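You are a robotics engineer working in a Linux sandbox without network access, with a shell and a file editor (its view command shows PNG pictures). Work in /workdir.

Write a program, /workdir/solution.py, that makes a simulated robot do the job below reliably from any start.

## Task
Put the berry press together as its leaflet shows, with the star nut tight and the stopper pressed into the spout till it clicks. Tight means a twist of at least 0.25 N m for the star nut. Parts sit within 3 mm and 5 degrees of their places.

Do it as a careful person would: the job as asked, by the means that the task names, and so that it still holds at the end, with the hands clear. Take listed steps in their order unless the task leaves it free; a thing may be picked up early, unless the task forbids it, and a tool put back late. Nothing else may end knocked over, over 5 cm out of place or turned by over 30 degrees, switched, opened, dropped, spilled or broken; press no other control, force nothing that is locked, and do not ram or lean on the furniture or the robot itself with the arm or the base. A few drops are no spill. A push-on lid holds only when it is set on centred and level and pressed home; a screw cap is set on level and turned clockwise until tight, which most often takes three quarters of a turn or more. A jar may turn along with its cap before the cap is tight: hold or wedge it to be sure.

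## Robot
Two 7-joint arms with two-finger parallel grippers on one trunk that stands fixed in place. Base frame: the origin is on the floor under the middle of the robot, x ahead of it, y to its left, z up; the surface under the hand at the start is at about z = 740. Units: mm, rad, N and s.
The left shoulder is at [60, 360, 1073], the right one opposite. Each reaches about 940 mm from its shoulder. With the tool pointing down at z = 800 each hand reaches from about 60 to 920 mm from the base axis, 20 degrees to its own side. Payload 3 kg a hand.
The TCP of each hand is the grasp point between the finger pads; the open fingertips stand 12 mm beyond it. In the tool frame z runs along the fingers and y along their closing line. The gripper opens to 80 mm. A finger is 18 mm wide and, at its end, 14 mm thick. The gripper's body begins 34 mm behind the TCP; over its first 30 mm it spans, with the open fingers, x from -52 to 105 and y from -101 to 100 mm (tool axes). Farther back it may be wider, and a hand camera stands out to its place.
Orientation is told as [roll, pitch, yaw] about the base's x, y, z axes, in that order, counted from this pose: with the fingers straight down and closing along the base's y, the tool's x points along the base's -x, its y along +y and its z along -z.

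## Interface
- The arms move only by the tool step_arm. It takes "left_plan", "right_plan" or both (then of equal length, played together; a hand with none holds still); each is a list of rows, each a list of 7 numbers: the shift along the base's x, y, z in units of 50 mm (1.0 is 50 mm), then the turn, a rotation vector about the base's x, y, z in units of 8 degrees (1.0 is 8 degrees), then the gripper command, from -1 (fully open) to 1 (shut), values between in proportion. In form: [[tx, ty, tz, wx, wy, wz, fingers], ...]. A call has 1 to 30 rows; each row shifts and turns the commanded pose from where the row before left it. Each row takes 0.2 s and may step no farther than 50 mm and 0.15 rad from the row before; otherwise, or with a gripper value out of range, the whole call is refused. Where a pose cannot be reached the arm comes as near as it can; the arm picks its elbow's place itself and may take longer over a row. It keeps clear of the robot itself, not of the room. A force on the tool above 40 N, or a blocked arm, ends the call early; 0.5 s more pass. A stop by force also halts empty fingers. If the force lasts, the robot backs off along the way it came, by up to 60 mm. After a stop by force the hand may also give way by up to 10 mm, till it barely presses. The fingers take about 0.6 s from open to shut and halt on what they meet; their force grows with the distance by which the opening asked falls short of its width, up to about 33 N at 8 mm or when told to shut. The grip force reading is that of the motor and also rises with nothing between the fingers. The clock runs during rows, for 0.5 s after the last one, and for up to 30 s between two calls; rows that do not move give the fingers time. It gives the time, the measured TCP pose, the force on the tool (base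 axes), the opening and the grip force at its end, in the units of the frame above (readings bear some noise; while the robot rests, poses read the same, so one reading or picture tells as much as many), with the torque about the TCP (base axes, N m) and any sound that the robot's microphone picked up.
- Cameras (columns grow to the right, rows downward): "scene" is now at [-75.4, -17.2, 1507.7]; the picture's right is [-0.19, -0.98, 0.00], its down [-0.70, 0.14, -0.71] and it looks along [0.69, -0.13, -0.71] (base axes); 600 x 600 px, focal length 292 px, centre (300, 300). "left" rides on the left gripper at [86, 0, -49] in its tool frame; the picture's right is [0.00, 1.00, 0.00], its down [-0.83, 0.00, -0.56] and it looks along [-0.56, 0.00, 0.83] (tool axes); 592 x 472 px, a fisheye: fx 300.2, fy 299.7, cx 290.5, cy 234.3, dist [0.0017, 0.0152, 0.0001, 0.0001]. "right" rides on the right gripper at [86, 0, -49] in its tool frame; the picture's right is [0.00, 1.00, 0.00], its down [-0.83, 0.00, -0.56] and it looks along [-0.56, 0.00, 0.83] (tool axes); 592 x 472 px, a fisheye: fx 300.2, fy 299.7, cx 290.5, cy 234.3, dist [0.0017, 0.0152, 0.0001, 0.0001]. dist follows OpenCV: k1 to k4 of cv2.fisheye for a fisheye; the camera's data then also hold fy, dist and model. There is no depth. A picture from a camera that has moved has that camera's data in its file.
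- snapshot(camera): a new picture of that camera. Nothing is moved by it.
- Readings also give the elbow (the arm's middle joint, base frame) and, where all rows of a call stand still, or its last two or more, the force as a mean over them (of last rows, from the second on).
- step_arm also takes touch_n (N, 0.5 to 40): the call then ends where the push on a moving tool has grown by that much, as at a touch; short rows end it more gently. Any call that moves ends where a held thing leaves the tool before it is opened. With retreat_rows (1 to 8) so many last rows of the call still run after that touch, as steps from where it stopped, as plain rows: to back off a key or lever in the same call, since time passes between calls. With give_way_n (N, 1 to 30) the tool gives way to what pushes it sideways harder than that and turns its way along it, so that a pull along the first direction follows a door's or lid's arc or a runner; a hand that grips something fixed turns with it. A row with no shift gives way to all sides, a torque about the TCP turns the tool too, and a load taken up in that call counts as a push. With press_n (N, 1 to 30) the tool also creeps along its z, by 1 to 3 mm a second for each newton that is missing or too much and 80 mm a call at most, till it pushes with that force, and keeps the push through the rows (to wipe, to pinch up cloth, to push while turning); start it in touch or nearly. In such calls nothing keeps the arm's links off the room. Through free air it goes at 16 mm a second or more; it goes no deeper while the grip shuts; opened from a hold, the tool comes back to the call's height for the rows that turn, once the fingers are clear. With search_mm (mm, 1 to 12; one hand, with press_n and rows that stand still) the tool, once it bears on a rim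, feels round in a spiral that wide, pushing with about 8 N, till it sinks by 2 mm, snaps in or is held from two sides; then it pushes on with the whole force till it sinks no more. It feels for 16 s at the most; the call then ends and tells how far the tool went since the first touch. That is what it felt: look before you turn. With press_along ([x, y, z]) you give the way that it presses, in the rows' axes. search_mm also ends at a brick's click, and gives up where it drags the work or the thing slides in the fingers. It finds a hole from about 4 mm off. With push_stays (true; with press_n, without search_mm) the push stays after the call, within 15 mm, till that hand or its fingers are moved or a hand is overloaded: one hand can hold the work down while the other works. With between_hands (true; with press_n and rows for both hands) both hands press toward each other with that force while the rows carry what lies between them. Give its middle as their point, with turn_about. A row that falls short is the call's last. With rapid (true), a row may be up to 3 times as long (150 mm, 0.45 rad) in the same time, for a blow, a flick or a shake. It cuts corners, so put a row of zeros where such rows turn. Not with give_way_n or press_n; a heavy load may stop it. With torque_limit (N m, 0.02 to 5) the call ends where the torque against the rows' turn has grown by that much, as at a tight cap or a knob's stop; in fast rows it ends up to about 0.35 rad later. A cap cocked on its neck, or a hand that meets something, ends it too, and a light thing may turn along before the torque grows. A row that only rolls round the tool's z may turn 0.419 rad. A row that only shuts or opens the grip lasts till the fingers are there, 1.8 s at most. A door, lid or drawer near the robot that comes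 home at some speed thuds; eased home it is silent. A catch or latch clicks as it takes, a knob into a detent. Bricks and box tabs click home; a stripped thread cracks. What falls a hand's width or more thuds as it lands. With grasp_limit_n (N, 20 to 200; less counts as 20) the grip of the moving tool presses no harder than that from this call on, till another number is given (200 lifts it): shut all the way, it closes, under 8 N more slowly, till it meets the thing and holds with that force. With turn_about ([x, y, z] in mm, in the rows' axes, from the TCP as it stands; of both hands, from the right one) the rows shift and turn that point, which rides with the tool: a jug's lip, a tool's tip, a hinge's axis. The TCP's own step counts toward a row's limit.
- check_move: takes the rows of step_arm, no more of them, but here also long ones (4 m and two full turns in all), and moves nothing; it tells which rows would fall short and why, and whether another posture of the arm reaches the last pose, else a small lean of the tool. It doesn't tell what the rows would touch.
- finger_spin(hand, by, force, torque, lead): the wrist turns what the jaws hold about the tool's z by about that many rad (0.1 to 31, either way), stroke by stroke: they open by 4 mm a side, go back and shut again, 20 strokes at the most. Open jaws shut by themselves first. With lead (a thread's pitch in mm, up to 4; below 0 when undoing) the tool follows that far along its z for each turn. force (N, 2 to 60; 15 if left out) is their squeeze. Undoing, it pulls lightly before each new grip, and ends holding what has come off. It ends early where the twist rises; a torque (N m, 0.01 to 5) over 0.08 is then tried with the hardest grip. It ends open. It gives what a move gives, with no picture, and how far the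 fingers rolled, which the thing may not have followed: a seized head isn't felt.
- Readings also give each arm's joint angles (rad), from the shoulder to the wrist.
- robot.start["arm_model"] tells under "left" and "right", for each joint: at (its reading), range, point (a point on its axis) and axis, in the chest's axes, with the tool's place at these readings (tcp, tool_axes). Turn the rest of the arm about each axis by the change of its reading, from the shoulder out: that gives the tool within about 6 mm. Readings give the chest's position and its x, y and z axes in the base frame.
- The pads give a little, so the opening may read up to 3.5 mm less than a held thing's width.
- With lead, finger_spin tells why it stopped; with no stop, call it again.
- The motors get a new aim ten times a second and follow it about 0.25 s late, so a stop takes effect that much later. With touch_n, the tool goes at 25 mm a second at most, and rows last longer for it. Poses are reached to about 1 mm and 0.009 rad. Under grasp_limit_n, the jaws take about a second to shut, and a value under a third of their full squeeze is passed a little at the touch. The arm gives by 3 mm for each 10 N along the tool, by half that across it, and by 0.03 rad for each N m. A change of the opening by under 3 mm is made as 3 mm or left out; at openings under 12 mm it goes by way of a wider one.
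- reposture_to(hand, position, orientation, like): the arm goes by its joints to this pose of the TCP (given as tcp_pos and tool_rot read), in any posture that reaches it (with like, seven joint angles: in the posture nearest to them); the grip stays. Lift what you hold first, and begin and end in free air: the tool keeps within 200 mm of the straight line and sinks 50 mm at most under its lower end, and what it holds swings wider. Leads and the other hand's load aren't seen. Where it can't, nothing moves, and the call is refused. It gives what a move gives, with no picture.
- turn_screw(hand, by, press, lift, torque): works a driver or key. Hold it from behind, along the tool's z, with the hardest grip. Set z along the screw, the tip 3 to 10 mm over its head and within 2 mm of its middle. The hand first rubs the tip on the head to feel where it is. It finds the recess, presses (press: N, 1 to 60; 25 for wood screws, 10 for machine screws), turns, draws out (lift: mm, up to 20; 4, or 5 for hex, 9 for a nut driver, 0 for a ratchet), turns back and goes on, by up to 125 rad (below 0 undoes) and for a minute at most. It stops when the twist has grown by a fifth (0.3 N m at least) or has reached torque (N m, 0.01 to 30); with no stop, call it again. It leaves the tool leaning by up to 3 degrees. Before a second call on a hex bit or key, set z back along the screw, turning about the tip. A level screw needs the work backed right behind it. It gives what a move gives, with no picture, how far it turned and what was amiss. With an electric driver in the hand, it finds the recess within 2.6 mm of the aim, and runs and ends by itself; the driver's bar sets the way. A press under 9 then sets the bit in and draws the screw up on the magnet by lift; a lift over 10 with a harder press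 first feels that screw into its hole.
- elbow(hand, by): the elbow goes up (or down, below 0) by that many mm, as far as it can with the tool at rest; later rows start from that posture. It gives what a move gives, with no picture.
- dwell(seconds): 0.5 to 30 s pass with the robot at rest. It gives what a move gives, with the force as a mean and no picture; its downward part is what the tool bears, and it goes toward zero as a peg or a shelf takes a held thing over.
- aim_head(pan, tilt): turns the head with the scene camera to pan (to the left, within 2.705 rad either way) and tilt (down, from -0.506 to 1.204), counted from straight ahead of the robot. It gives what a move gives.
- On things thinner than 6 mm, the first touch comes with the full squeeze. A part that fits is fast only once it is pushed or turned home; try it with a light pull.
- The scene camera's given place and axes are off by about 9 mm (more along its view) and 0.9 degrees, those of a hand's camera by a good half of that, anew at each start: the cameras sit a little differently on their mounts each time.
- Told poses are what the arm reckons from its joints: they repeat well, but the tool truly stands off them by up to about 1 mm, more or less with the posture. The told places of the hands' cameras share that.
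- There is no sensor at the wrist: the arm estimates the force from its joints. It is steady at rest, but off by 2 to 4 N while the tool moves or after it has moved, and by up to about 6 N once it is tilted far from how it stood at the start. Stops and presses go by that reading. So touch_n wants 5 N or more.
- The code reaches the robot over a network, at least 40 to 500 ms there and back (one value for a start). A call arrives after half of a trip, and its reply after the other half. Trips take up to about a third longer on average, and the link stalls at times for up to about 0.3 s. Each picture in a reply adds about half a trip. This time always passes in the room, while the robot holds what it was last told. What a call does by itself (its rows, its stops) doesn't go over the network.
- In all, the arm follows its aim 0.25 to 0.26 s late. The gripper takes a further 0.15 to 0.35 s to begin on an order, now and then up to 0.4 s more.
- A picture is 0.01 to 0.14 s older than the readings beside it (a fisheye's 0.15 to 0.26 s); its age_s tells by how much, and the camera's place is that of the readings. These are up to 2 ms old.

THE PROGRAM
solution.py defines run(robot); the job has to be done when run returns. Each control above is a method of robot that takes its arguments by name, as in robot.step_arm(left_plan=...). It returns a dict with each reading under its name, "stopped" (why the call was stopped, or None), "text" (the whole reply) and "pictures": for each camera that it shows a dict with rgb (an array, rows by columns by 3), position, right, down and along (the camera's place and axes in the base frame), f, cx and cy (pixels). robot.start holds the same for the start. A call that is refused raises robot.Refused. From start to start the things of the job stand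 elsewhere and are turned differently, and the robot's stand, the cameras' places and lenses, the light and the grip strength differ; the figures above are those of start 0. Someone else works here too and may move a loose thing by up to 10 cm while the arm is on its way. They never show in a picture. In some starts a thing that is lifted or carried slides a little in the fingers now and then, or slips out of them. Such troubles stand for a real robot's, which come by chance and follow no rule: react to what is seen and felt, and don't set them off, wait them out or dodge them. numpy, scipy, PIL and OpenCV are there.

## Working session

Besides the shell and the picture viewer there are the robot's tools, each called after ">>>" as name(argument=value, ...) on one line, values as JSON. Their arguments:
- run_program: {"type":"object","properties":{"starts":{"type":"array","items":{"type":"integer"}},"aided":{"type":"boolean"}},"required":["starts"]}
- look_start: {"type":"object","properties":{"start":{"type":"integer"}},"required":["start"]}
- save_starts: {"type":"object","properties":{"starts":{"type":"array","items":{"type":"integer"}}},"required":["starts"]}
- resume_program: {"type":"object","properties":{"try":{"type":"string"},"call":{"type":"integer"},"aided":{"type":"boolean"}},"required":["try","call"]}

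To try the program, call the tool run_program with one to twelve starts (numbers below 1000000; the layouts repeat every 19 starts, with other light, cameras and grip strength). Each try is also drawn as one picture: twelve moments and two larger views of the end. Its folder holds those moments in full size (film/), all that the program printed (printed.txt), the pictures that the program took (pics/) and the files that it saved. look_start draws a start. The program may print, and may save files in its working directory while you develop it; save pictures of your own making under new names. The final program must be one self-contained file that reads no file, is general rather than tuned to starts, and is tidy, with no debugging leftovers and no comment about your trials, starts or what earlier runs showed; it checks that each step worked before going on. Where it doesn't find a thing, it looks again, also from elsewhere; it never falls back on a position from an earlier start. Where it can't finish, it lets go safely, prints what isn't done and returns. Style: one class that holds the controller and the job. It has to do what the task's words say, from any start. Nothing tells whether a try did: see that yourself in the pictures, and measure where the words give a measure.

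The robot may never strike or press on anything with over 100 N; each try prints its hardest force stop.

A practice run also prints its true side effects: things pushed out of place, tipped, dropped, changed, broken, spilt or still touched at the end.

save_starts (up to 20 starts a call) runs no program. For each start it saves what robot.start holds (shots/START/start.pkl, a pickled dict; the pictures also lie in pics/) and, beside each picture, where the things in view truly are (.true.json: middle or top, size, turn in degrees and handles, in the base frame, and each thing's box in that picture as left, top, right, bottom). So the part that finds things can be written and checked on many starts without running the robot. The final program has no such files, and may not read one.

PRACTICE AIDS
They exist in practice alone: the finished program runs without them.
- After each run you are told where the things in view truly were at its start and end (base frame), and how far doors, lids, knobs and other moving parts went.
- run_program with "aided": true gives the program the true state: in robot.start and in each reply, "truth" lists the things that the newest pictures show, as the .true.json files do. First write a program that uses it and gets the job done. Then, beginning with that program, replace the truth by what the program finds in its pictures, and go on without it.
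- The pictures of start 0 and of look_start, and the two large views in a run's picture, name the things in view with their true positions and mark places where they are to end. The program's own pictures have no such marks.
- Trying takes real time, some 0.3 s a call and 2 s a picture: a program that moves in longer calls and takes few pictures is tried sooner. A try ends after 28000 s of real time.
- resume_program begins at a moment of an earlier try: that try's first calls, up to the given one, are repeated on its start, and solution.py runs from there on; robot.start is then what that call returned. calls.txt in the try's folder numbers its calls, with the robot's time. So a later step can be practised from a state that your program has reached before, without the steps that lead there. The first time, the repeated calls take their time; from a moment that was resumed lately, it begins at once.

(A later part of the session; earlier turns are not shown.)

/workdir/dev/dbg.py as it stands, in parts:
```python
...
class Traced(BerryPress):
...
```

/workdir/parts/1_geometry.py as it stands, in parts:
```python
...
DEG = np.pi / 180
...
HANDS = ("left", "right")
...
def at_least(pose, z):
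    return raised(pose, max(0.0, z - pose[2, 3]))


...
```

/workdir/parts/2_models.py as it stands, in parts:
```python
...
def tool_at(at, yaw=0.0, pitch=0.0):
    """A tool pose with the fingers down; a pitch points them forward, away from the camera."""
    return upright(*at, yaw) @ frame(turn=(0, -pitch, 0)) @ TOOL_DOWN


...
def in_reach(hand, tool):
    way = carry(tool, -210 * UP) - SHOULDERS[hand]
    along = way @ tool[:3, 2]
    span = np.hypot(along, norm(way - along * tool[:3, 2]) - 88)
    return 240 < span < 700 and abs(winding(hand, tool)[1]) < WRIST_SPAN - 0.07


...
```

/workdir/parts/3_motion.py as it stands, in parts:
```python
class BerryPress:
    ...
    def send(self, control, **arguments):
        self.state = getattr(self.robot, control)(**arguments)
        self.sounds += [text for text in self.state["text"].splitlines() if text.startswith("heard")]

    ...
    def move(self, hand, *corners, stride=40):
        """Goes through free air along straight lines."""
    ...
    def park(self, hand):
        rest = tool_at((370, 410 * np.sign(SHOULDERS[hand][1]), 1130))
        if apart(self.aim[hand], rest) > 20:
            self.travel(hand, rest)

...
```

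```bash
cd /workdir; cat parts/3_motion.py parts/4_vision.py
```

```text
class BerryPress:
    """The controller and the job. A step that goes wrong raises RuntimeError and is tried again."""

    def __init__(self, robot):
        self.robot = robot
        self.state = robot.start
        self.sounds = []
        self.aim = {hand: self.tool(hand) for hand in HANDS}
        self.opening = dict.fromkeys(HANDS, 80.0)
        self.mount = {camera: np.eye(4) for camera in (*HANDS, "scene")}
        self.light = {camera: np.full(3, 150.0) for camera in self.mount}
        self.bench = upright(550, 0, TABLE)
        self.base = {}
        self.things = []
        self.load = None

    # ------------------------------------------------------------------ moving

    def tool(self, hand):
        turn = Rotation.from_euler("xyz", self.state[hand + "_tool_rot"]).as_rotvec()
        return frame(self.state[hand + "_tcp_pos"], turn) @ TOOL_DOWN

    def width(self, hand):
        return self.state[hand + "_gripper_width"]

    def send(self, control, **arguments):
        self.state = getattr(self.robot, control)(**arguments)
        self.sounds += [text for text in self.state["text"].splitlines() if text.startswith("heard")]

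    def follow(self, hand, measured, share=1.0):
        """Draws the record of the commanded pose toward a measured one."""
        change = inv(self.aim[hand]) @ measured
        self.aim[hand] = self.aim[hand] @ frame(share * change[:3, 3], share * turn_of(change))

    def rows(self, hand, poses):
        steps = zip([self.aim[hand], *poses], poses)
        return [[float(value) for value in (*(end - start)[:3, 3] / 50, *turn_of(end @ inv(start)) / (8 * DEG),
                                            1 - self.opening[hand] / 40)] for start, end in steps]

    def play(self, hand, poses, **options):
        """Sends the tool through poses, a row each. Tells whether it got through without a stop."""
        for first in range(0, len(poses), 30):
            batch = poses[first:first + 30]
            self.send("step_arm", **{hand + "_plan": self.rows(hand, batch)}, **options)
            self.aim[hand] = self.tool(hand) if self.state["stopped"] else batch[-1]
            self.check_load()
            if self.state["stopped"]:
                return False
        return True

    def check_load(self):
        if self.load and (self.width(self.load.hand) < self.load.width - 5 or "left the tool" in (self.state["stopped"] or "")):
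            thing = self.let_go()
            thing.lost = True
            raise RuntimeError(f"the {thing.name} slipped out of the fingers")

    def let_go(self):
        """Notes that the held thing is on its own from where it is now."""
        load, self.load = self.load, None
        load.thing.pose = self.aim[load.hand] @ load.pose
        return load.thing

    def path(self, hand, corners, stride=40):
        corners = [self.aim[hand], *corners]
        return [pose for start, end in zip(corners, corners[1:]) if not np.allclose(start, end)
                for pose in between(hand, start, end, stride)]

    def move(self, hand, *corners, stride=40):
        """Goes through free air along straight lines."""
        if not self.play(hand, self.path(hand, corners, stride) + [corners[-1]]):
            raise RuntimeError(f"the {hand} arm was stopped on its way: {self.state['stopped']}")
        if "out of reach" in self.state["text"]:
            self.follow(hand, self.tool(hand))
            if apart(self.aim[hand], corners[-1]) > 6:
                raise RuntimeError(f"the {hand} arm fell short of its aim")

    def feel(self, hand, goal, speed, touch):
        """Goes to a pose at speed mm/s. Tells whether it got there without a push of touch newtons."""
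        return self.play(hand, self.path(hand, [goal], speed / 5), touch_n=touch)

    def grip(self, hand, opening):
        self.opening[hand] = opening
        self.play(hand, [self.aim[hand]])

    def reaches(self, hand, goal):
        """Tells whether the arm can come down to a pose from where it is."""
        if not (in_reach(hand, goal) and in_reach(hand, raised(goal, 50))):
            return False
        self.use(hand)
        poses = self.path(hand, [raised(self.aim[hand], 50), raised(goal, 100), goal], 110)
        return "short" not in self.robot.check_move(**{hand + "_plan": self.rows(hand, poses)})["text"]

    def obstacles(self, *but):
        """The solids of all things whose place is known, but for those named and the one held."""
        but = [*but, self.load and self.load.thing]
        things = [thing for thing in self.things if not thing.lost and not any(thing is other for other in but)]
        return [solid for thing in things for solid in placed(thing.pose, SHAPES[thing.name])]

    def gauge(self, moving, *but):
        """A function that tells how far solids that ride with the tool stay from everything at a tool pose."""
        fixed = self.obstacles(*but) + placed(self.bench, ROOM)
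        points, corners = skin(moving, 9), skin(self.obstacles(*but), 9)

        def room(tool):
            near = corners[norm(corners - tool[:3, 3], axis=1) < 220]
            return min(clearance(fixed, carry(tool, points), 30).min(),
                       clearance(moving, carry(inv(tool), near), 30).min(initial=30))

        return room

    def travel(self, hand, goal):
        """Goes to a pose over whatever stands between, no higher than need be but clear above loose parts."""
        moving = gripper(max(self.opening[hand], self.width(hand)))
        if self.load and self.load.hand == hand:
            moving += placed(self.load.pose, SHAPES[self.load.thing.name])
        room, points, heights = self.gauge(moving), skin(moving), []
        poses = [self.aim[hand], *between(hand, self.aim[hand], goal, 13)]
        for pose in poses:
            pose = raised(pose, max(0, TABLE + 60 - carry(pose, points)[:, 2].min()))
            while room(pose) < 14 and pose[2, 3] < 1150:
                pose = raised(pose, 10)
            heights.append(pose[2, 3])
        heights = np.minimum(np.maximum.accumulate(heights), np.maximum.accumulate(heights[::-1])[::-1])
        corners = [at_least(poses[k], heights[max(k - 4, 0):k + 5].max()) for k in (*range(0, len(poses), 3), len(poses) - 1)]
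        self.move(hand, *corners, goal)

    def park(self, hand):
        rest = tool_at((370, 410 * np.sign(SHOULDERS[hand][1]), 1130))
        if apart(self.aim[hand], rest) > 20:
            self.travel(hand, rest)

    def use(self, hand):
        """Gets the other hand out of the way."""
        self.park(HANDS[hand == "left"])

    def view_of(self, hand, point, distance, yaw=0.0, pitch=0.0):
        """A picture with this point in its middle."""
        turn = tool_at((0, 0, 0), yaw, pitch)
        self.use(hand)
        self.travel(hand, frame(point - carry(turn @ CAMERA, distance * UP)) @ turn)
        return self.look(hand)

    def views_round(self, point):
        """Pictures of a place from above and from all sides that a hand can get to."""
        hand = min(HANDS, key=lambda hand: norm(point - SHOULDERS[hand]))
        self.use(hand)
        self.opening[hand] = 80
        room, views = self.gauge(gripper(80)), []
        for side in (-110, 110j, 110, -110j, 0):
            eye = (point[0] + side.real, point[1] + side.imag, TABLE + 300)
            for yaw, pitch in ((0, -25), (50, -25), (-50, -25), (0, 0), (120, -25), (-120, -25)):
                turn = tool_at((0, 0, 0), yaw * DEG, pitch * DEG)
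                tool = frame(eye - (turn @ CAMERA)[:3, 3]) @ turn
                if room(tool) > 14 and self.reaches(hand, tool):
                    self.travel(hand, tool)
                    views.append(self.look(hand))
                    break
        return views

    # ------------------------------------------------------------------ pictures

    def look(self, camera):
        """Takes a picture and prepares it for the search by colour and by edges."""
        self.send("dwell", seconds=0.5)
        picture = self.robot.snapshot(camera=camera)["pictures"][camera]
        told = np.eye(4)
        axes = np.transpose([picture["right"], picture["down"], picture["along"]])
        told[:3, :3], told[:3, 3] = Rotation.from_matrix(axes).as_matrix(), picture["position"]
        image = cv2.GaussianBlur(np.asarray(picture["rgb"], np.float32), (0, 0), 0.6)
        view = SimpleNamespace(
            camera=camera, told=told, tool=told @ inv(CAMERA),
            focal=np.array([picture["f"], picture.get("fy", picture["f"])]),
            centre=np.array([picture["cx"], picture["cy"]]),
            fisheye=picture["dist"] if picture.get("model") == "fisheye" else None)
        if camera in HANDS:
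            self.follow(camera, view.tool, 0.5)
        view.mask = self.open_pixels(view, image.shape[:2])
        table = self.table_colour(view, image)
        view.image = image * np.float32(150 / table.mean())
        logs = np.log((image + 4) / (table + 4)).astype(np.float32)
        view.colour = np.dstack([logs.mean(2), logs[..., 0] - logs[..., 1], logs[..., 2] - logs[..., 1]])
        across, down = (cv2.Sobel(view.image, -1, dx, 1 - dx) / 8 for dx in (1, 0))
        tensor = np.dstack([(across ** 2 - down ** 2).mean(2), (2 * across * down).mean(2)])
        strength = (across ** 2 + down ** 2).mean(2)
        view.grain = tensor * (view.mask / (strength + 12))[..., None]
        return view

    def open_pixels(self, view, size):
        """The pixels that show the room, not the hand itself or the corners of the lens."""
        mask = np.zeros(size, np.float32)
        mask[3:-3, 3:-3] = 1
        if view.camera in HANDS:
            rows, columns = np.indices(size)
            mask[np.hypot(columns - view.centre[0], rows - view.centre[1]) > 315] = 0
            mask[rows > 432 - 0.0006 * (columns - view.centre[0]) ** 2] = 0
            for solid in placed(view.tool, fingers(self.width(view.camera))):
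                hull = cv2.convexHull(self.project(view, skin([solid], 4)).astype(np.int32))
                cv2.fillConvexPoly(mask, hull, 0)
                cv2.polylines(mask, [hull], True, 0, 11)
        return mask

    def table_colour(self, view, image):
        """The colour of the bare table top near the camera, which stands for the light."""
        points = carry(self.bench, grid(range(-200, 200, 15), range(-500, 500, 15), 0).reshape(-1, 3))
        pixels = self.project(view, points)
        shown = sample(view.mask, pixels) > 0.9
        if shown.sum() > 100:
            nearest = np.argsort(norm(points[shown] - view.told[:3, 3], axis=1))[:900]
            colours = sample(image, pixels[shown][nearest])
            self.light[view.camera] = np.median(colours[colours.sum(1) >= np.quantile(colours.sum(1), 0.3)], axis=0)
        return self.light[view.camera]

    def eye(self, view):
        return view.told @ self.mount[view.camera]

    def project(self, view, points):
        seen = carry(inv(self.eye(view)), points)
        if view.fisheye is None:
            scale = 1 / np.maximum(seen[..., 2], 1e-3)
        else:
            radius = np.hypot(seen[..., 0], seen[..., 1]) + 1e-9
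            angle = np.arctan2(radius, seen[..., 2])
            scale = angle * np.polyval([*view.fisheye[::-1], 1], angle * angle) / radius
        return view.centre + view.focal * seen[..., :2] * scale[..., None]

    # ------------------------------------------------------------------ finding things

    def marks(self, view, solids, pose, others=()):
        """The edge marks of a thing that this view can show, in the thing's frame."""
        eye = carry(inv(pose), self.eye(view)[:3, 3])
        spacing = max(2.0, norm(eye - solids[0].pose[:3, 3]) / 70, max(solid.half.max() for solid in solids) / 25)
        if solids is SHAPES["base"]:
            marks = np.concatenate([BASE_MARKS, outline(solids[:1], eye, 6)])
        else:
            marks = outline(solids, eye, spacing)
        marks = marks[sample(view.mask, self.project(view, carry(pose, marks[:, :3]))) > 0.9]
        return marks[~hidden([*solids, *placed(inv(pose), others)], eye, marks[:, :3])]

    def likeness(self, views, solids, pose, shifts=np.zeros((1, 3)), others=()):
        """How well the pictures' edges follow a thing's outline (0 to 1), for each shift of its pose."""
        total, count = np.zeros(len(shifts)), 10
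        for view in views:
            marks = carry_marks(pose, self.marks(view, solids, pose, others))
            way = self.project(view, marks[:, :3] + marks[:, 3:6]) - self.project(view, marks[:, :3])
            double = 2 * np.arctan2(way[:, 1], way[:, 0])
            grain = sample(view.grain, self.project(view, marks[:, :3] + shifts[:, None]))
            total -= grain[..., 0] @ np.cos(double) + grain[..., 1] @ np.sin(double)
            count += len(marks)
        return total / count

    def scan(self, views, solids, poses, shifts, others=()):
        """The one of these poses, at any of these shifts, that the pictures' edges follow best."""
        scores = np.array([self.likeness(views, solids, pose, shifts, others) for pose in poses])
        best, shift = np.unravel_index(scores.argmax(), scores.shape)
        return frame(shifts[shift]) @ poses[best]

    def match(self, view, solids, pose, reach, others=()):
        """Pairs each edge mark with the picture's edge beside it, up to reach pixels away."""
        marks = self.marks(view, solids, pose, others)
        pixels = self.project(view, carry(pose, marks[:, :3]))
        along = self.project(view, carry(pose, marks[:, :3] + 0.3 * marks[:, 3:6])) - pixels
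        along /= norm(along, axis=1, keepdims=True) + 1e-9
        across = np.c_[-along[:, 1], along[:, 0]]
        steps = np.arange(-reach - 1.5, reach + 1.6, 0.5)
        strips = pixels[:, None] + steps[:, None] * across[:, None]
        profile = sum(sample(view.image, strips + side * along[:, None]) for side in (-1, 0, 1)) / 3
        rise, shade = profile[:, 2:] - profile[:, :-2], marks[:, 6:]
        slope = np.where(shade == 0, norm(rise, axis=2) / 3 ** 0.5, np.maximum(rise.mean(2) * shade, 0))
        before, peak, after = slope[:, :-2], slope[:, 1:-1], slope[:, 2:]
        merit = np.sqrt(peak) * (peak >= before) * (peak > after) * np.exp(-0.5 * (steps[2:-2] / reach) ** 2)
        best = np.arange(len(marks)), merit.argmax(1)
        offset = steps[2:-2][best[1]] + (before - after)[best] / np.minimum(4 * (before - 2 * peak + after)[best], -1e-6)
        weight = np.clip((peak[best] - 1) / 4, 0, 1) * (merit[best] > 0)
        return SimpleNamespace(view=view, points=marks[:, :3], across=across, weight=weight,
                               pixels=pixels + np.where(weight > 0, offset, 0)[:, None] * across)

    def fit(self, views, solids, pose, spread, reaches=(4, 3, 2, 1.5), others=(), pivot=None, seeds=None):
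        """Fits a pose to the pictures' edges.

        spread tells how far it may shift (mm) and turn (degrees) about the pivot. With seeds, the
        pose as each view sees it alone, the camera's mount is fitted too.
        """
        pivot, camera = pose if pivot is None else pivot, views[0].camera
        spread = np.array([*spread, 8, 8, 8, 1, 1, 1] if seeds else spread, float)
        spread *= np.resize([1, 1, 1, DEG, DEG, DEG], len(spread))
        free, state = np.flatnonzero(spread), np.zeros(len(spread))

        def pose_at(values):
            if seeds:
                self.mount[camera] = frame(values[6:9], values[9:])
            return pivot @ frame(values[:3], values[3:6]) @ inv(pivot) @ pose

        def errors(values):
            moved = pose_at(values)
            return np.concatenate([((self.project(pair.view, carry(moved, pair.points)) - pair.pixels)
                                    * pair.across).sum(1) for pair in pairs])

        for turn, reach in enumerate(reaches):
            guesses = seeds if seeds and not turn else [pose_at(state)] * len(views)
            pairs = [self.match(view, solids, guess, reach, others) for view, guess in zip(views, guesses)]
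            weight, error = np.concatenate([pair.weight for pair in pairs]), errors(state)
            slopes = np.transpose([(errors(state + 0.01 * spread * np.eye(len(state))[k]) - error) / 0.01 for k in free])
            change, trust = np.zeros(len(free)), weight
            for _ in range(8):
                change = -np.linalg.solve(slopes.T @ (slopes * trust[:, None]) + np.eye(len(free)),
                                          slopes.T @ (trust * error) + state[free] / spread[free])
                trust = weight / (1 + (3 * (error + slopes @ change) / reach) ** 2)
            state[free] += change * spread[free]
        return pose_at(state)

    def tint(self, views, name, points):
        """How much the pictures show a thing's colour at these points (0 to 1)."""
        mean, spread = COLOURS[name]
        total, count = np.zeros(points.shape[:-1]), 1e-3
        for view in views:
            pixels, ray = self.project(view, points), self.eye(view)[:3, 3] - points
            weight = (sample(view.mask, pixels) > 0.9) * (ray[..., 2] / norm(ray, axis=-1)) ** 4
            total += weight * np.exp(-0.5 * (((sample(view.colour, pixels) - mean) / spread) ** 2).sum(-1))
            count += weight
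        return total / count

    def spots(self, views, name, solids, centre, reach, count=4, barred=()):
        """Places round centre where the colours look most like the thing seen from above."""
        step = 3.0
        points = carry(frame(centre), grid(*(np.arange(-span, span + 1, step) for span in reach), 0))
        top = max(solids, key=lambda solid: solid.half[0])
        height, radius = top.pose[2, 3] + top.half[2], top.half[0]
        span = step * np.arange(-((radius + 14) // step), (radius + 14) // step + 1)
        out = norm(grid(span, span, 0), axis=-1)
        face, beside = (out < radius - 1) & (out >= (top.bore or 0)), (out > radius + 5) & (out < radius + 14)
        if (top.bore or 0) > 20:
            beside |= out < top.bore - 8
        score = cv2.filter2D(self.tint(views, name, points + height * UP), -1, face / face.sum() - beside / beside.sum())
        score[clearance(barred, points + 2 * UP) < 0.7 * radius] = 0
        found = []
        while len(found) < count and score.max() > 0.1:
            best = np.unravel_index(score.argmax(), score.shape)
            found.append((points[best], score[best]))
            score[norm(points - points[best], axis=-1) < 1.5 * radius] = 0
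        return found
```

```bash
cd /workdir; cat parts/5_survey.py parts/6_handling.py
```

```text
    def find(self, views, thing, centre, reach):
        """Looks for a standing part round centre. Notes its pose and tells whether it is there."""
        solids, others = SHAPES[thing.name], self.obstacles(thing)
        floor, lobed = frame(centre)[2, 3], thing.name == "nut"
        best, barred = 0.14, self.obstacles(thing, *self.named("block"))
        for spot, tint in self.spots(views, thing.name, solids, centre, reach, 3, barred):
            near = sorted(views, key=lambda view: norm(view.told[:3, 3] - spot))[:2]
            step = max(0.8, norm(near[0].told[:3, 3] - spot) / 280)
            poses = [upright(*spot[:2], floor, yaw * DEG) for yaw in range(0, 60, 8 if lobed else 60)]
            pose = self.scan(near, solids, poses, lattice(step, 14, 14), others)
            pose = self.fit(near, solids, pose, (3, 3, 0, 0, 0, 5 * lobed), (3, 2, 1.5), others)
            likeness = self.likeness(near, solids, pose, others=others)[0]
            if likeness > 0.35 and likeness * tint > best:
                best, found = likeness * tint, pose
        if best > 0.14:
            thing.pose = found
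        return best > 0.14

    # ------------------------------------------------------------------ getting to know the table

    def add(self, name, pose):
        self.things.append(SimpleNamespace(name=name, pose=pose, seated=False, lost=False, slot=None))
        return self.things[-1]

    def named(self, name):
        return [thing for thing in self.things if thing.name == name]

    def loose(self, name):
        return [thing for thing in self.named(name) if not thing.seated]

    def forget(self, thing):
        self.things = [other for other in self.things if other is not thing]

    def spot_base(self, view, reach):
        spots = self.spots([view], "base", [tube(99, 0, (0, 36))], self.bench[:3, 3], reach, 1)
        if not spots or spots[0][1] < 0.25:
            raise RuntimeError("the base of the press is not in sight")
        return spots[0][0]

    def see_base(self, view):
        """The pose of the empty base as one picture shows it."""
        spot = self.spot_base(view, (190, 190))
        poses = [upright(*spot, yaw * DEG) for yaw in range(-12, 13, 3)]
        pose = self.scan([view], SHAPES["base"], poses, lattice(2, 12, 12))
        return self.fit([view], SHAPES["base"], pose, (10, 10, 10, 1, 1, 3))

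    def table_views(self, hand):
        """Two pictures that cover this hand's half of the table."""
        side = 270 * np.sign(SHOULDERS[hand][1])
        return [self.view_of(hand, carry(self.bench, (x, side, 0)), 434, pitch=-15 * DEG) for x in (-45, 195)]

    def calibrate(self, hand, views):
        """Fits the base's pose and the camera's mount to pictures of the base from several sides."""
        self.bench = frame(self.spot_base(views[0], (190, 190)))
        middle = self.bench[:3, 3] + 40 * UP
        yaws = (55, -120, 0) if hand == "left" else (90, -90, 0)
        views = views + [self.view_of(hand, middle, 290, yaw * DEG) for yaw in yaws]
        self.travel(hand, tool_at(middle + (-95, 0, 95)))
        views.append(self.look(hand))
        seeds = [self.see_base(view) for view in views]
        start = upright(*seeds[-1][:2, 3], TABLE, yaw_of(seeds[-1]))
        pose = self.fit(views, SHAPES["base"], start, (30, 30, 0, 0, 0, 5), (2, 5, 4, 3, 2, 1.5, 1.5), seeds=seeds)
        if np.median([self.likeness([view], SHAPES["base"], pose) for view in views]) < 0.55:
            raise RuntimeError("the pictures of the base do not agree")
        self.base[hand] = self.bench = self.named("base")[0].pose = pose

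    def get_ready(self):
        for hand in HANDS:
            self.move(hand, at_least(self.aim[hand], 1080))
            self.park(hand)
        self.things = []
        self.bench = frame(self.spot_base(self.look("scene"), (400, 500)))
        self.add("base", self.bench)
        views = []
        for hand in HANDS:
            views += self.table_views(hand)
            self.calibrate(hand, views[-2:])
        self.find_furniture(views)
        self.find_parts(views)

    def whole_table(self, z=0.0):
        return carry(self.bench, (95, 0, z)), (345, 630)

    def find_furniture(self, views):
        """Finds the leaflet, the pumpkin and the rack with its staves."""
        poses = [self.bench @ upright(225, 0, 0, yaw * DEG) for yaw in range(-10, 11, 2)]
        leaflet = self.scan(views, SHAPES["leaflet"], poses, lattice(3, 45, 135), self.obstacles())
        self.add("leaflet", self.fit(views, SHAPES["leaflet"], leaflet, (5, 5, 0, 0, 0, 2)))
        for spot, _ in self.spots(views, "pumpkin", SHAPES["pumpkin"], *self.whole_table(), 1, self.obstacles()):
            self.add("pumpkin", frame(spot))
        spots = self.spots(views, "stave", [tube(80, 0, (0, 70))], *self.whole_table(), 1, self.obstacles())
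        if not spots:
            raise RuntimeError("the staves are not in sight")
        near = sorted(views, key=lambda view: norm(view.told[:3, 3] - spots[0][0]))[:2]
        tops = SHAPES["rack"] + [box((-6, 6), (-11, 11), (99, 100), slot) for slot in SLOTS]
        poses = [upright(*spots[0][0], yaw * DEG) for yaw in range(-90, 90, 4)]
        rack = self.add("rack", self.scan(near, tops, poses, lattice(3, 42, 42)))
        for slot in SLOTS:
            self.add("stave", rack.pose @ slot).slot = slot
        self.see_rack(near, 0)

    def see_rack(self, views, reach):
        """Refines the pose of the rack and the staves in it."""
        rack, staves = self.named("rack")[0], [stave for stave in self.named("stave") if stave.slot is not None]
        solids = SHAPES["rack"] + [solid for stave in staves for solid in placed(stave.slot, SHAPES["stave"])]
        others = self.obstacles(rack, *staves)
        pose = self.scan(views, solids, [rack.pose], lattice(1, reach, reach), others)
        pose = self.fit(views, solids, pose, (3, 3, 0, 0, 0, 3), (3, 2, 1.5), others)
        if self.likeness(views, solids, pose, others=others)[0] < 0.3:
            raise RuntimeError("the rack is not where it was")
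        rack.pose = pose
        for stave in staves:
            stave.pose = pose @ stave.slot

    def find_parts(self, views):
        """Finds anew the parts that are still to be fitted."""
        wanted = {"hoop": 1, "disc": 1, "plunger": 1, "nut": 1, "spacer": 2, "washer": 1, "stopper": 1}
        self.things = [thing for thing in self.things if thing.seated or thing.name not in (*wanted, "block")]
        for name, count in wanted.items():
            for _ in range(count - len(self.named(name))):
                thing = self.add(name, self.bench)
                if not self.find(views, thing, *self.whole_table(14.6 * (name == "washer"))):
                    self.forget(thing)
        for washer in self.loose("washer"):
            self.see_block(views, washer)

    def see_block(self, views, washer):
        """Finds how the block under the washer is turned."""
        self.things = [thing for thing in self.things if thing.name != "block"]
        poses = [upright(*washer.pose[:2, 3], TABLE, yaw * DEG) for yaw in range(-90, 90, 4)]
        self.add("block", self.scan(views, SHAPES["block"], poses, lattice(1, 2, 2), self.obstacles()))

    # ------------------------------------------------------------------ handling

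    def room_for(self, tool, opening, *but):
        """How far the hand stays from everything at this pose."""
        points = carry(tool, skin(gripper(opening), 8))
        return min(clearance(self.obstacles(*but), points).min(), clearance(placed(self.bench, ROOM), points).min() + 5)

    def plan_grip(self, thing, pitches, hands=HANDS):
        """The hand and tool pose that take a thing best, or None."""
        height, offset, _, opening = GRIPS[thing.name]
        yaws, beneath = np.arange(0, 360, 15) * DEG, []
        if thing.name == "washer" and thing.pose[2, 3] > TABLE + 8:
            beneath = self.named("block")
            yaws = yaw_of(beneath[0].pose) + np.array([0, -8, 8, 180, 172, 188]) * DEG
        options = []
        for hand in hands:
            for yaw in yaws:
                for pitch in pitches:
                    tool = upright(*thing.pose[:3, 3], yaw) @ tool_at((0, -offset, height), 0, pitch * DEG)
                    if in_reach(hand, tool) and in_reach(hand, raised(tool, 60)):
                        room = self.room_for(tool, opening, thing, *beneath)
                        cost = (norm(tool[:3, 3] - SHOULDERS[hand]) / 30 + 3 * abs(winding(hand, tool)[1] - 0.7)
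                                + abs(pitch) / 3 - 2 * min(room, 20))
                        options += [(cost, hand, tool)] if room > 4 else []
        return min(options, key=lambda option: option[0])[1:] if options else None

    def approach(self, thing, pitches):
        """Hovers over a thing and looks at it there, following it if it has been moved."""
        for _ in range(4):
            plan = self.plan_grip(thing, pitches)
            if not plan:
                return None
            (hand, tool), before = plan, thing.pose
            self.use(hand)
            self.opening[hand] = GRIPS[thing.name][3]
            self.travel(hand, at_least(raised(tool, 32), TABLE + 75))
            if not (self.find([self.look(hand)], thing, before[:3, 3], (90, 90))
                    or self.find([self.view_of(hand, before[:3, 3], 300, winding(hand, tool)[0], -15 * DEG)],
                                 thing, before[:3, 3], (220, 220))):
                raise RuntimeError(f"the {thing.name} is not where it was")
            if apart(before, thing.pose) < 6:
                return hand, frame(thing.pose[:3, 3] - before[:3, 3]) @ tool
            if thing.name == "washer":
                self.see_block([self.look(hand)], thing)
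        raise RuntimeError(f"the {thing.name} does not stay in place")

    def grasp(self, hand, thing, tool):
        """Comes down on a thing, shuts the fingers and notes how it lies in them."""
        width = GRIPS[thing.name][2]
        self.move(hand, raised(tool, 24), stride=10)
        if not self.feel(hand, tool, 12, 8) and apart(self.aim[hand], tool) > 2:
            raise RuntimeError(f"the hand met something over the {thing.name}")
        self.grip(hand, 0)
        if abs(self.width(hand) + 0.8 - width) > 3:
            raise RuntimeError(f"the fingers missed the {thing.name}")
        view = self.look(hand)
        pose = view.tool @ inv(tool) @ thing.pose
        pose = upright(*pose[:2, 3], thing.pose[2, 3], yaw_of(pose))
        pose = self.fit([view], SHAPES[thing.name], pose, (1, 1, 0, 0, 0, 2 * (thing.name in ("nut", "stave"))),
                        others=self.obstacles(thing))
        self.load = SimpleNamespace(hand=hand, thing=thing, pose=inv(view.tool) @ pose, width=self.width(hand))
        thing.slot = None

    def see_load(self, view):
        """Measures how the held thing lies in the fingers, as it may have slid or swung."""
        solids, others = SHAPES[self.load.thing.name], self.obstacles(self.load.thing)
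        before = view.tool @ self.load.pose
        swung = [view.tool @ frame(turn=(0, angle * DEG, 0)) @ self.load.pose for angle in np.arange(-12, 13, 1.5)]
        slid = self.scan([view], solids, swung, lattice(0.8, 5, 0, 10) @ view.tool[:3, :3].T, others)
        poses = [self.fit([view], solids, pose, (2, 0.7, give, 1.5, 3, 0), (4, 3, 2, 1.5, 1.5), others, view.tool)
                 for pose, give in ((before, 0), (slid, 2))]
        kept, moved = (self.likeness([view], solids, pose, others=others)[0] for pose in poses)
        if max(kept, moved) < 0.18:
            raise RuntimeError(f"the {self.load.thing.name} has shifted in the fingers")
        self.load.pose = inv(view.tool) @ poses[bool(moved > kept + 0.08)]

    def take(self, name, pitch=0):
        """Picks up a part with the tool at this pitch, first fetching it nearer if need be."""
        if not self.loose(name):
            raise RuntimeError(f"the {name} is not in sight")
        thing = min(self.loose(name), key=lambda thing: apart(thing.pose, self.bench))
        for _ in range(3):
            found = self.approach(thing, [pitch])
            if found:
                self.grasp(found[0], thing, found[1])
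                return found[0]
            found = self.approach(thing, [0, 10, 20, -15, -25, -35, -42])
            if not found:
                break
            self.grasp(found[0], thing, found[1])
            self.put_down()
        raise RuntimeError(f"no hand can get at the {name}")

    def release(self):
        load, self.load = self.load, None
        self.grip(load.hand, GRIPS[load.thing.name][3])
        return load.thing

    def put_down(self):
        """Sets the held thing down on a free place of the table."""
        hand, thing = self.load.hand, self.load.thing
        now = self.aim[hand] @ self.load.pose
        places = carry(self.bench, grid(range(-160, 200, 30), range(-480, 481, 30), 0).reshape(-1, 3))
        room = clearance(self.obstacles(thing), places + 3 * UP) - max(solid.half[0] for solid in SHAPES[thing.name])
        cost = norm(places - now[:3, 3], axis=1) / 8 - np.minimum(room, 110)
        cost += np.abs(norm(places - SHOULDERS[hand], axis=1) - 600) / 6
        for place in places[np.argsort(cost)[:40]]:
            for turn in (0, 45, -45, 90, -90, 180):
                pose = upright(*place, yaw_of(now) + turn * DEG)
                tool = pose @ inv(self.load.pose)
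                if in_reach(hand, tool) and self.room_for(tool, GRIPS[thing.name][3], thing) > 8:
                    self.travel(hand, raised(tool, 10))
                    self.feel(hand, tool, 8, 6)
                    self.release().pose = pose
                    self.move(hand, raised(self.aim[hand], 60))
                    return
        raise RuntimeError(f"there is no room to put the {thing.name} down")

    def present(self, seats, lift):
        """Brings the held thing over the first of these seats that the hand can reach, and returns it."""
        hand = self.load.hand
        for seat in seats:
            if in_reach(hand, self.tool_for(raised(seat, lift))):
                self.travel(hand, self.tool_for(raised(seat, lift)))
                return seat
        raise RuntimeError(f"the {hand} hand cannot reach the place of the {self.load.thing.name}")

    def steer(self, goal, tolerance):
        """Brings the held thing to a pose by sight. Returns how high over it the thing then is."""
        hand, base = self.load.hand, self.named("base")[0]
        for _ in range(5):
            view = self.look(hand)
            self.see_load(view)
            now = view.tool @ self.load.pose
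            others = self.obstacles(base, self.load.thing) + placed(now, SHAPES[self.load.thing.name])
            seen = self.fit([view], SHAPES["base"], self.base[hand], (0.5, 0.5, 0, 0, 0, 0), (2, 1.5), others)
            aim = seen @ inv(self.base[hand]) @ goal
            miss = aim[:3, 3] - now[:3, 3]
            if norm(turn_of(aim @ inv(now))) > 2 * DEG:
                self.move(hand, aim @ inv(now) @ self.aim[hand], stride=6)
            elif norm(miss[:2]) > tolerance or abs(miss[2]) > 3:
                self.move(hand, frame(miss) @ self.aim[hand], stride=6)
            else:
                return -miss[2]
        return 0.0

    def turned(self, pose, yaws):
        """A round part's seat, turned so that the tool that holds the part comes to these yaws."""
        held = yaw_of(inv(self.load.pose) @ TOOL_DOWN)
        return [pose @ upright(yaw=yaw * DEG - held) for yaw in yaws]

    def tool_for(self, pose):
        """The tool pose that brings the held thing to this pose."""
        return pose @ inv(self.load.pose)

    def enter(self, mouth, hover, depth, touch):
        """Lowers the held thing into a mouth, aiming anew and a little aside if it lands on the rim."""
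        hand = self.load.hand
        for shift in (0, 0, -0.8, 0.8, 0.8j, -0.8j, -1.6, 1.6, 1.6j, -1.6j):
            height = hover + self.steer(mouth @ upright(shift.real, shift.imag, hover), 0.5)
            level = self.aim[hand][2, 3] - height
            if hover > 10:
                self.move(hand, raised(self.aim[hand], 8 - height), stride=12)
            down = raised(self.aim[hand], level - depth - self.aim[hand][2, 3])
            if self.feel(hand, down, 7, touch) or self.aim[hand][2, 3] < level - 3.5:
                return
            self.move(hand, at_least(self.aim[hand], level + hover), stride=12)
        raise RuntimeError(f"the {self.load.thing.name} does not go into its place")

    def sits(self, view, thing, seat):
        """Tells whether the picture shows the thing in its seat, and notes it if so."""
        solids, others = SHAPES[thing.name], self.obstacles(thing)
        poses = [seat @ upright(yaw=yaw * DEG) for yaw in range(0, 60, 5 if thing.name == "nut" else 60)]
        pose = self.scan([view], solids, poses, lattice(1, 1, 1, 2), others)
        pose = self.fit([view], solids, pose, (0.7, 0.7, 2, 1, 1, 0), (3, 2, 1.5), others)
        thing.pose = seat
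        thing.seated = (apart(pose, seat) < 2.5 and tilt_of(pose) < 3 * DEG
                        and self.likeness([view], solids, pose, others=others)[0] > 0.3)
        return thing.seated

    def confirm(self, hand, thing, seat):
        if not self.sits(self.look(hand), thing, seat):
            raise RuntimeError(f"the {thing.name} does not sit in its place")
```

```bash
cd /workdir; cat parts/7_job.py; cat dev/mk.sh dev/exp.sh dev/dbg.py dev/replay.py dev/drop.py dev/e2.py
```

```text
    # ------------------------------------------------------------------ the job

    def onto_spindle(self, name):
        hand = self.take(name)
        top = self.present(self.turned(raised(self.base[hand], SPINDLE_TOP), (0, -30, 30)), 8)
        self.enter(top, 7, 8, 11)
        return hand, top

    def slide_on(self, name, height):
        """Threads a part on the spindle, lowers it as far as the palm allows and lets it slide home."""
        hand, top = self.onto_spindle(name)
        seat = raised(top, height - SPINDLE_TOP)
        lowest = max(self.tool_for(seat)[2, 3] + 4 * (name == "washer") + 1, top[2, 3] - 30)
        self.feel(hand, raised(self.aim[hand], lowest - self.aim[hand][2, 3]), 15, 12)
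        self.confirm(hand, self.release(), seat)

    def take_stave(self):
        rack = self.named("rack")[0]
        options = []
        for hand in HANDS:
            if all(in_reach(hand, tool_at(carry(self.bench @ socket, 130 * UP))) for socket in SOCKETS):
                for stave in self.loose("stave"):
                    for yaw in (0, np.pi):
                        grip = upright(yaw=yaw) @ tool_at((-1, 0, GRIPS["stave"][0]))
                        if stave.slot is not None and in_reach(hand, stave.pose @ grip):
                            cost = (200 * abs(winding(hand, stave.pose @ grip)[1] - 0.7) + 3 * (inv(grip) @ inv(stave.slot))[0, 3]
                                    + norm(rack.pose[:3, 3] - SHOULDERS[hand]) + apart(stave.pose, self.bench) / 2)
                            options.append((cost, hand, stave, grip))
        if not options:
            raise RuntimeError("no stave is in reach")
        _, hand, stave, grip = min(options, key=lambda option: option[0])
        self.use(hand)
        self.opening[hand] = GRIPS["stave"][3]
        self.travel(hand, raised(stave.pose @ grip, 30))
        self.see_rack([self.look(hand)], 4)
        self.grasp(hand, stave, stave.pose @ grip)
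        return hand

    def set_stave(self, number):
        """Starts a stave in its socket and lets it down the last bit, as the fingers do not fit between staves."""
        hand = self.take_stave()
        seat = self.base[hand] @ SOCKETS[number]
        seats = sorted((seat, seat @ upright(yaw=np.pi)), key=lambda seat: -apart(self.tool_for(seat) @ CAMERA, self.bench))
        outside = in_reach(hand, self.tool_for(seats[0]))
        seat = self.present(seats[not outside:], 25 if outside else 100)
        self.enter(raised(seat, 18), 7 if outside else 82, 6.5, 9)
        stave = self.release()
        if not outside:
            self.move(hand, raised(self.aim[hand], 80))
        self.confirm(hand, stave, seat)

    def set_hoop(self):
        """Brings the hoop down till the palm nears the spindle and lets it settle on the staves."""
        hand = self.take("hoop")
        seat = self.present(self.turned(raised(self.base[hand], 106), (0, -30, 30, 180)), 40)
        self.steer(raised(seat, 34), 0.7)
        lowest = max(self.tool_for(seat)[2, 3], TABLE + SPINDLE_TOP - 31.5)
        self.feel(hand, raised(self.aim[hand], lowest - self.aim[hand][2, 3]), 12, 8)
        self.confirm(hand, self.release(), seat)

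    def screw_nut(self):
        hand, top = self.onto_spindle("nut")
        self.feel(hand, raised(self.aim[hand], -10), 5, 6)
        nut, self.load = self.load.thing, None
        for _ in range(8):
            self.send("finger_spin", hand=hand, by=31, force=20, torque=0.5, lead=1.75)
            self.follow(hand, self.tool(hand))
            self.opening[hand] = GRIPS["nut"][3]
            if self.state["stopped"]:
                break
        if "twist" not in (self.state["stopped"] or ""):
            raise RuntimeError("the nut does not get tight")
        self.confirm(hand, nut, raised(self.base[hand], 162))

    def press_stopper(self):
        """Stands the stopper in the spout and presses on its top, leaning out to clear the hoop."""
        hand = self.take("stopper", 20)
        seat = self.present(self.turned(self.base[hand] @ upright(SPOUT, 0, 25), (0, -10, 10)), 18)
        self.enter(raised(seat, 11), 7, 7, 7)
        stopper = self.release()
        self.move(hand, raised(self.aim[hand], 28), stride=10)
        self.grip(hand, 0)
        tips = self.base[hand] @ tool_at((SPOUT + 4.4, 0, 66), 0, 20 * DEG)
        self.move(hand, raised(tips, 8), stride=10)
        self.feel(hand, raised(tips, -2), 5, 5)
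        self.sounds = []
        for _ in range(16):
            if not self.play(hand, [raised(self.aim[hand], -1)]) or self.sounds:
                break
        self.move(hand, raised(tips, 15), stride=5)
        if not any("snap" in sound or "click" in sound for sound in self.sounds[-1:]):
            raise RuntimeError("the stopper did not click")
        self.opening[hand] = GRIPS["stopper"][3]
        self.move(hand, raised(tips, 25), stride=5)
        self.confirm(hand, stopper, seat)

    def steps(self):
        return [
            ("finding the parts", self.get_ready),
            ("the drain disc", lambda: self.slide_on("disc", 40)),
            *((f"stave {count + 1}", lambda count=count: self.set_stave(count)) for count in range(12)),
            ("the hoop", self.set_hoop),
            ("the plunger", lambda: self.slide_on("plunger", 61)),
            ("the first spacer", lambda: self.slide_on("spacer", 113)),
            ("the second spacer", lambda: self.slide_on("spacer", 135)),
            ("the washer", lambda: self.slide_on("washer", 157)),
            ("the star nut", self.screw_nut),
            ("the stopper", self.press_stopper),
        ]

    def assemble(self):
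        for label, step in self.steps():
            try:
                step()
            except RuntimeError as trouble:
                print(f"{label}: {trouble}")
                for camera in (*HANDS, "scene"):
                    self.look(camera)
                return
        for hand in HANDS:
            self.park(hand)
        print("The press is put together.")


def run(robot):
    BerryPress(robot).assemble()
#!/bin/sh
cd /workdir; cat parts/[1-9]_*.py > solution.py
[ "$1" = final ] || cat dev/dbg.py >> solution.py
python3 -m py_compile solution.py && rm -rf __pycache__
#!/bin/sh
# dev/exp.sh FILE : parts + dbg + FILE (which may override Traced methods)
cd /workdir; cat parts/[1-9]_*.py dev/dbg.py "$1" > solution.py; python3 -m py_compile solution.py && rm -rf __pycache__


class Logged:
    def __init__(s, robot):
        s.r = robot; s.start = robot.start; s.Refused = robot.Refused; s.log = [('start', {}, {k: v for k, v in robot.start.items() if k != 'pictures'})]
    def __getattr__(s, name):
        def call(**kw):
            try: r = getattr(s.r, name)(**kw)
            except s.Refused as e:
                s.log.append((name, kw, {'refused': str(e)})); raise
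            q = {k: v for k, v in r.items() if k != 'pictures'}
            if name == 'snapshot': q['pictures'] = {c: {k: v for k, v in p.items() if k != 'rgb'} for c, p in r['pictures'].items()}
            s.log.append((name, kw, q)); return r
        return call


class Traced(BerryPress):
    def __init__(s, robot):
        s.states = {}; s.trace = []
        super().__init__(robot)
    def now(s): return getattr(s.robot, 'n', None) if 'n' in vars(s.robot) else len(s.robot.log) - 1
    def look(s, camera):
        import copy
        state = copy.deepcopy({k: v for k, v in vars(s).items() if k not in ('robot', 'states', 'trace', 'state', 'views')})
        view = super().look(camera)
        s.states[s.now()] = state
        return view
    def likeness(s, views, solids, pose, shifts=np.zeros((1, 3)), others=()):
        r = super().likeness(views, solids, pose, shifts, others)
        if len(shifts) == 1: s.trace.append((s.now(), 'like', [n for n, v in SHAPES.items() if v is solids], float(r[0]), pose))
        return r


def traced(name):
    def method(s, *a, **k):
        simple = lambda x: x if isinstance(x, (str, int, float, bool, np.bool_, type(None))) else getattr(x, 'name', None)
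        s.trace.append((s.now(), '>' + name, [simple(x) for x in a]))
        try: r = getattr(BerryPress, name)(s, *a, **k)
        except RuntimeError as e:
            s.trace.append((s.now(), '!' + name, str(e))); raise
        s.trace.append((s.now(), '<' + name, simple(r), s.load and s.load.pose.copy())); return r
    setattr(Traced, name, method)


for _name in vars(BerryPress):
    if _name[0] != '_' and _name not in 'look likeness tool width send follow play path move feel grip obstacles open_pixels table_colour eye project marks scan match fit tint spots add named loose room_for tool_for check_load'.split(): traced(_name)


def run(robot):
    import pickle
    robot = Logged(robot); job = Traced(robot)
    try: job.assemble()
    finally:
        pickle.dump(robot.log, open('log.pkl', 'wb')); pickle.dump((job.states, job.trace), open('trace.pkl', 'wb'))
"""replay: from replay import *; m,bp,rb=setup('017_start0',cur=False); bp.assemble()"""
import sys,json,pickle,time,glob,types,os; sys.path.insert(0,'/workdir/dev')
import numpy as np, cv2
np.set_printoptions(suppress=True,linewidth=200,precision=2)
from vis import tile
class End(BaseException): pass
class Rob:
    class Refused(Exception): pass
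    def __init__(s,run):
        s.dir='/workdir/runs/'+run; s.log=pickle.load(open(s.dir+'/log.pkl','rb')); s.start=s.log[0][2]; s.n=0; s.stop=10**9
        fs=sorted([f for f in glob.glob(s.dir+'/pics/*.png') if not os.path.basename(f).startswith('000')],key=lambda f:int(os.path.basename(f).split('_')[0])); sn=[i for i,x in enumerate(s.log) if x[0]=='snapshot']; s.pic=dict(zip(sn,fs))
        if len(fs)!=len(sn): print('pics',len(fs),'snapshots',len(sn))
    def __getattr__(s,name):
        def call(**kw):
            s.n+=1
            if s.n>=len(s.log) or s.n>s.stop: raise End()
            nm,k,r=s.log[s.n]
            if nm!=name: print('DIVERGED at',s.n,name,'vs',nm); raise End()
            if 'refused' in r: raise s.Refused(r['refused'])
            if name=='snapshot':
                c=kw['camera']; r=dict(r); p=dict(r['pictures'][c]); p['rgb']=cv2.imread(s.pic[s.n])[:,:,::-1].copy(); r['pictures']={c:p}
            return r
        return call
def module(src):
    m=types.ModuleType('sol'); exec(src,m.__dict__); return m
def cur(): return module(''.join(open(f).read() for f in sorted(glob.glob('/workdir/parts/[1-9]_*.py'))))
def setup(run,current=False):
    m=cur() if current else module(open(f'/workdir/runs/{run}/solution.py').read())
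    rb=Rob(run); return m,m.BerryPress(rb),rb
def go(bp):
    try: bp.assemble()
    except End: pass
def hook(bp,name,after):
    f=getattr(bp,name)
    def g(*a,**k):
        r=f(*a,**k); after(r,*a,**k); return r
    setattr(bp,name,g)
def six(p):
    from scipy.spatial.transform import Rotation
    return np.r_[p[:3,3],Rotation.from_matrix(p[:3,:3]).as_rotvec()*180/np.pi]
def draw(m,o,v,items,s=3,pad=15,gain=1.0,others=(),full=False,label=None,dots=True):
    uv=np.concatenate([o.project(v,m.carry(p,o.marks(v,so,p,others)[:,:3])) for so,p in items]) if items else np.zeros((0,2))
    if full or not len(uv): lo=np.zeros(2,int); hi=np.array(v.image.shape[1::-1])
    else: lo=np.maximum(uv.min(0)-pad,0).astype(int); hi=np.minimum(uv.max(0)+pad,v.image.shape[1::-1]).astype(int)
    im=v.image*(0.75+0.25*v.mask[...,None])
    im=(255*np.clip(im[lo[1]:hi[1],lo[0]:hi[0],::-1]/200.*gain,0,1)**.8).astype(np.uint8)
    if s>20: s=s/max(im.shape[:2])
    im=cv2.resize(im,None,fx=s,fy=s,interpolation=cv2.INTER_CUBIC)
    if dots:
        for p in (uv-lo+.5)*s-.5: cv2.circle(im,tuple(int(round(x*4)) for x in p),4,(255,255,0),-1,cv2.LINE_AA,2)
    im=cv2.rotate(im,cv2.ROTATE_180) if v.camera!='scene' else im
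    if label: im=np.ascontiguousarray(im); cv2.putText(im,str(label),(3,14),0,.5,(0,0,255),1,cv2.LINE_AA)
    return im
def calls(rb,a,b,hand=None):
    for i in range(a,min(b,len(rb.log))):
        nm,k,r=rb.log[i]
        if nm in('snapshot','dwell'): continue
        h=hand or k.get('hand') or ('left' if 'left_plan' in k else 'right')
        if 'refused' in r: print(i,nm,r); continue
        print(i,nm[:5],h[0],len(k.get(h+'_plan',[])),k.get('touch_n',''),np.array(r[h+'_tcp_pos']),np.array(r[h+'_tool_rot'])*180/np.pi,'F',np.array(r[h+'_contact_force']),'w',r[h+'_gripper_width'],(r['stopped'] or '')[:30],[t for t in r['text'].splitlines() if t.startswith('heard')] or '')
def retrace(run):
    """makes trace.pkl for a run that has none (final builds need log.pkl)"""
    src=open(f'/workdir/runs/{run}/solution.py').read().split('\nclass Logged')[0]
    m=module(src+open('/workdir/dev/dbg.py').read()); rb=Rob(run); bp=m.Traced(rb); go(bp)
    pickle.dump((bp.states,bp.trace),open(rb.dir+'/trace.pkl','wb'))
class Run:
    def __init__(s,run,m=None):
        s.m=m or cur(); s.rb=Rob(run); s.states,s.trace=pickle.load(open(s.rb.dir+'/trace.pkl','rb')); s.log=s.rb.log
    def at(s,n):
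        """controller in the state before snapshot n, and that view"""
        import copy
        bp=s.m.BerryPress(s.rb); vars(bp).update(copy.deepcopy(s.states[n])); s.rb.n=n-2
        return bp,bp.look(s.log[n][1]['camera'])
    def show(s,a=0,b=10**9,only=None):
        for t in s.trace:
            if a<=t[0]<=b and (not only or t[1].strip('<>!') in only or t[1][0]=='!'):
                if t[1]=='like': print(t[0],'like',t[2],round(t[3],2),six(t[4]))
                elif t[1][0]=='<': print(*t[:3],'' if t[3] is None else six(np.diag([-1.,1,-1,1])@t[3]))
                else: print(*t)


def play(s, hand, poses, **options):
    """test only: lets go of the load on purpose in mid travel"""
    k = getattr(s, 'drop_in', None)
    if k is None or not s.load or s.load.hand != hand or len(poses) < 6 or options: return BerryPress.play(s, hand, poses, **options)
    s.drop_in = None; k = min(k, len(poses) - 3); batch = poses[:k + 3]; rows = s.rows(hand, batch)
    for row in rows[k:]: row[6] = 1 - min(80, s.load.width + 14) / 40
    s.send('step_arm', **{hand + '_plan': rows}); s.aim[hand] = s.tool(hand); s.opening[hand] = min(80, s.load.width + 14)
    thing = s.let_go(); thing.lost = True
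    s.trace.append((s.now(), 'dropped', thing.name, k))
    raise RuntimeError(f'the {thing.name} was dropped for the test')
Traced.play = play


def assemble(s):
    rng = np.random.default_rng(int(s.robot.start['left_tcp_pos'][0] * 10))
    steps = s.steps(); steps[0][1](); steps[1][1]()
    rack = s.named('rack')[0].pose
    order = sorted(range(12), key=lambda k: -apart(s.bench @ SOCKETS[k], rack))
    jobs = [(lambda k=k: s.set_stave(k), n % 2 == 0) for n, k in enumerate(order)] + [(st[1], True) for st in steps[14:]]
    for job, drop in jobs:
        s.drop_in = int(rng.integers(0, 10)) if drop else None
        before = [t for t in s.things if t.lost]
        try: job()
        except RuntimeError as e:
            new = [t for t in s.things if t.lost and not any(t is b for b in before)]
            if not new:
                print(e)
                if s.load:
                    h = s.load.hand; s.move(h, raised(s.aim[h], 30)); s.grip(h, 60); t = s.let_go(); t.lost = True; new = [t]
                else: continue
            t = new[0]; n = s.now()
            try: s.views_round(t.pose[:3, 3])
            except RuntimeError as e: print('views', e)
            s.trace.append((s.now(), 'sample', t.name, n, t.pose, s.state.get('truth'), [i for i, x in enumerate(s.things) if x is t][0]))
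            t.name0 = t.name; t.seated = True
Traced.assemble = assemble
```

View /workdir/start0/pics/000_scene.png

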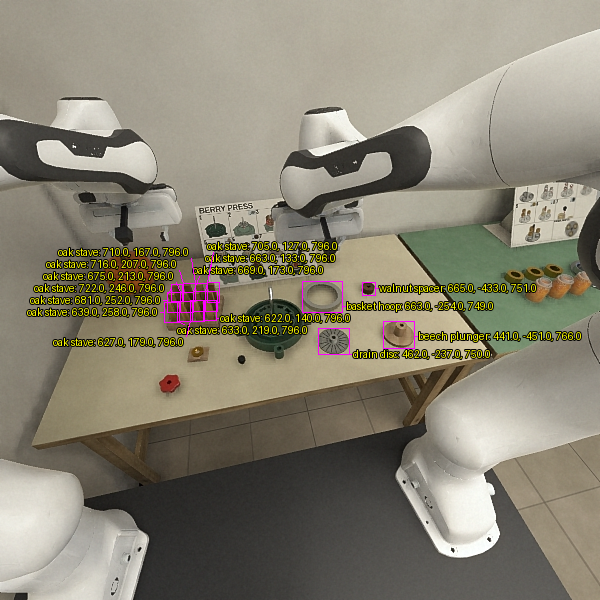

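```bash
cd /workdir; cat > dev/e3.py <<'E'


def assemble(s):
    def say(tag, h):
        st = s.state; print(tag, h[0], np.round(st[h + '_joint angles'], 2), np.round(st[h + '_elbow']), np.round(st[h + '_tcp_pos'], 1), np.round(st[h + '_tool_rot'], 3), st['time_s'], st['stopped'])
    for h in HANDS:
        s.move(h, at_least(s.aim[h], 1080)); s.park(h); say('park', h)
    for h, sg in (('left', 1), ('right', -1)):
        for k in range(0, 12):
            a = k * 30 * DEG
            tool = tool_at((520 + 60 * np.cos(a), -58 * sg + 60 * np.sin(a), 980), a + np.pi)
            if not in_reach(h, tool): continue
            s.move(h, tool)
            if k % 3 == 0: say('sock%d' % k, h)
            s.move(h, tool_at((640, 200 * sg, 980), -30 * DEG))
            if k % 3 == 2:
                say('rack', h); s.send('elbow', hand=h, by=200); say('  up', h)
                if k == 2: print(s.state['text'][:300])
        s.park(h); say('park', h)
        s.move(h, tool_at((330, 300 * sg, 900), 0)); say('near', h); s.send('elbow', hand=h, by=200); say('  up', h)
        s.park(h); say('park', h)
Traced.assemble = assemble
E
dev/exp.sh dev/e3.py
```

```text
bash: dev/exp.sh: Permission denied
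```

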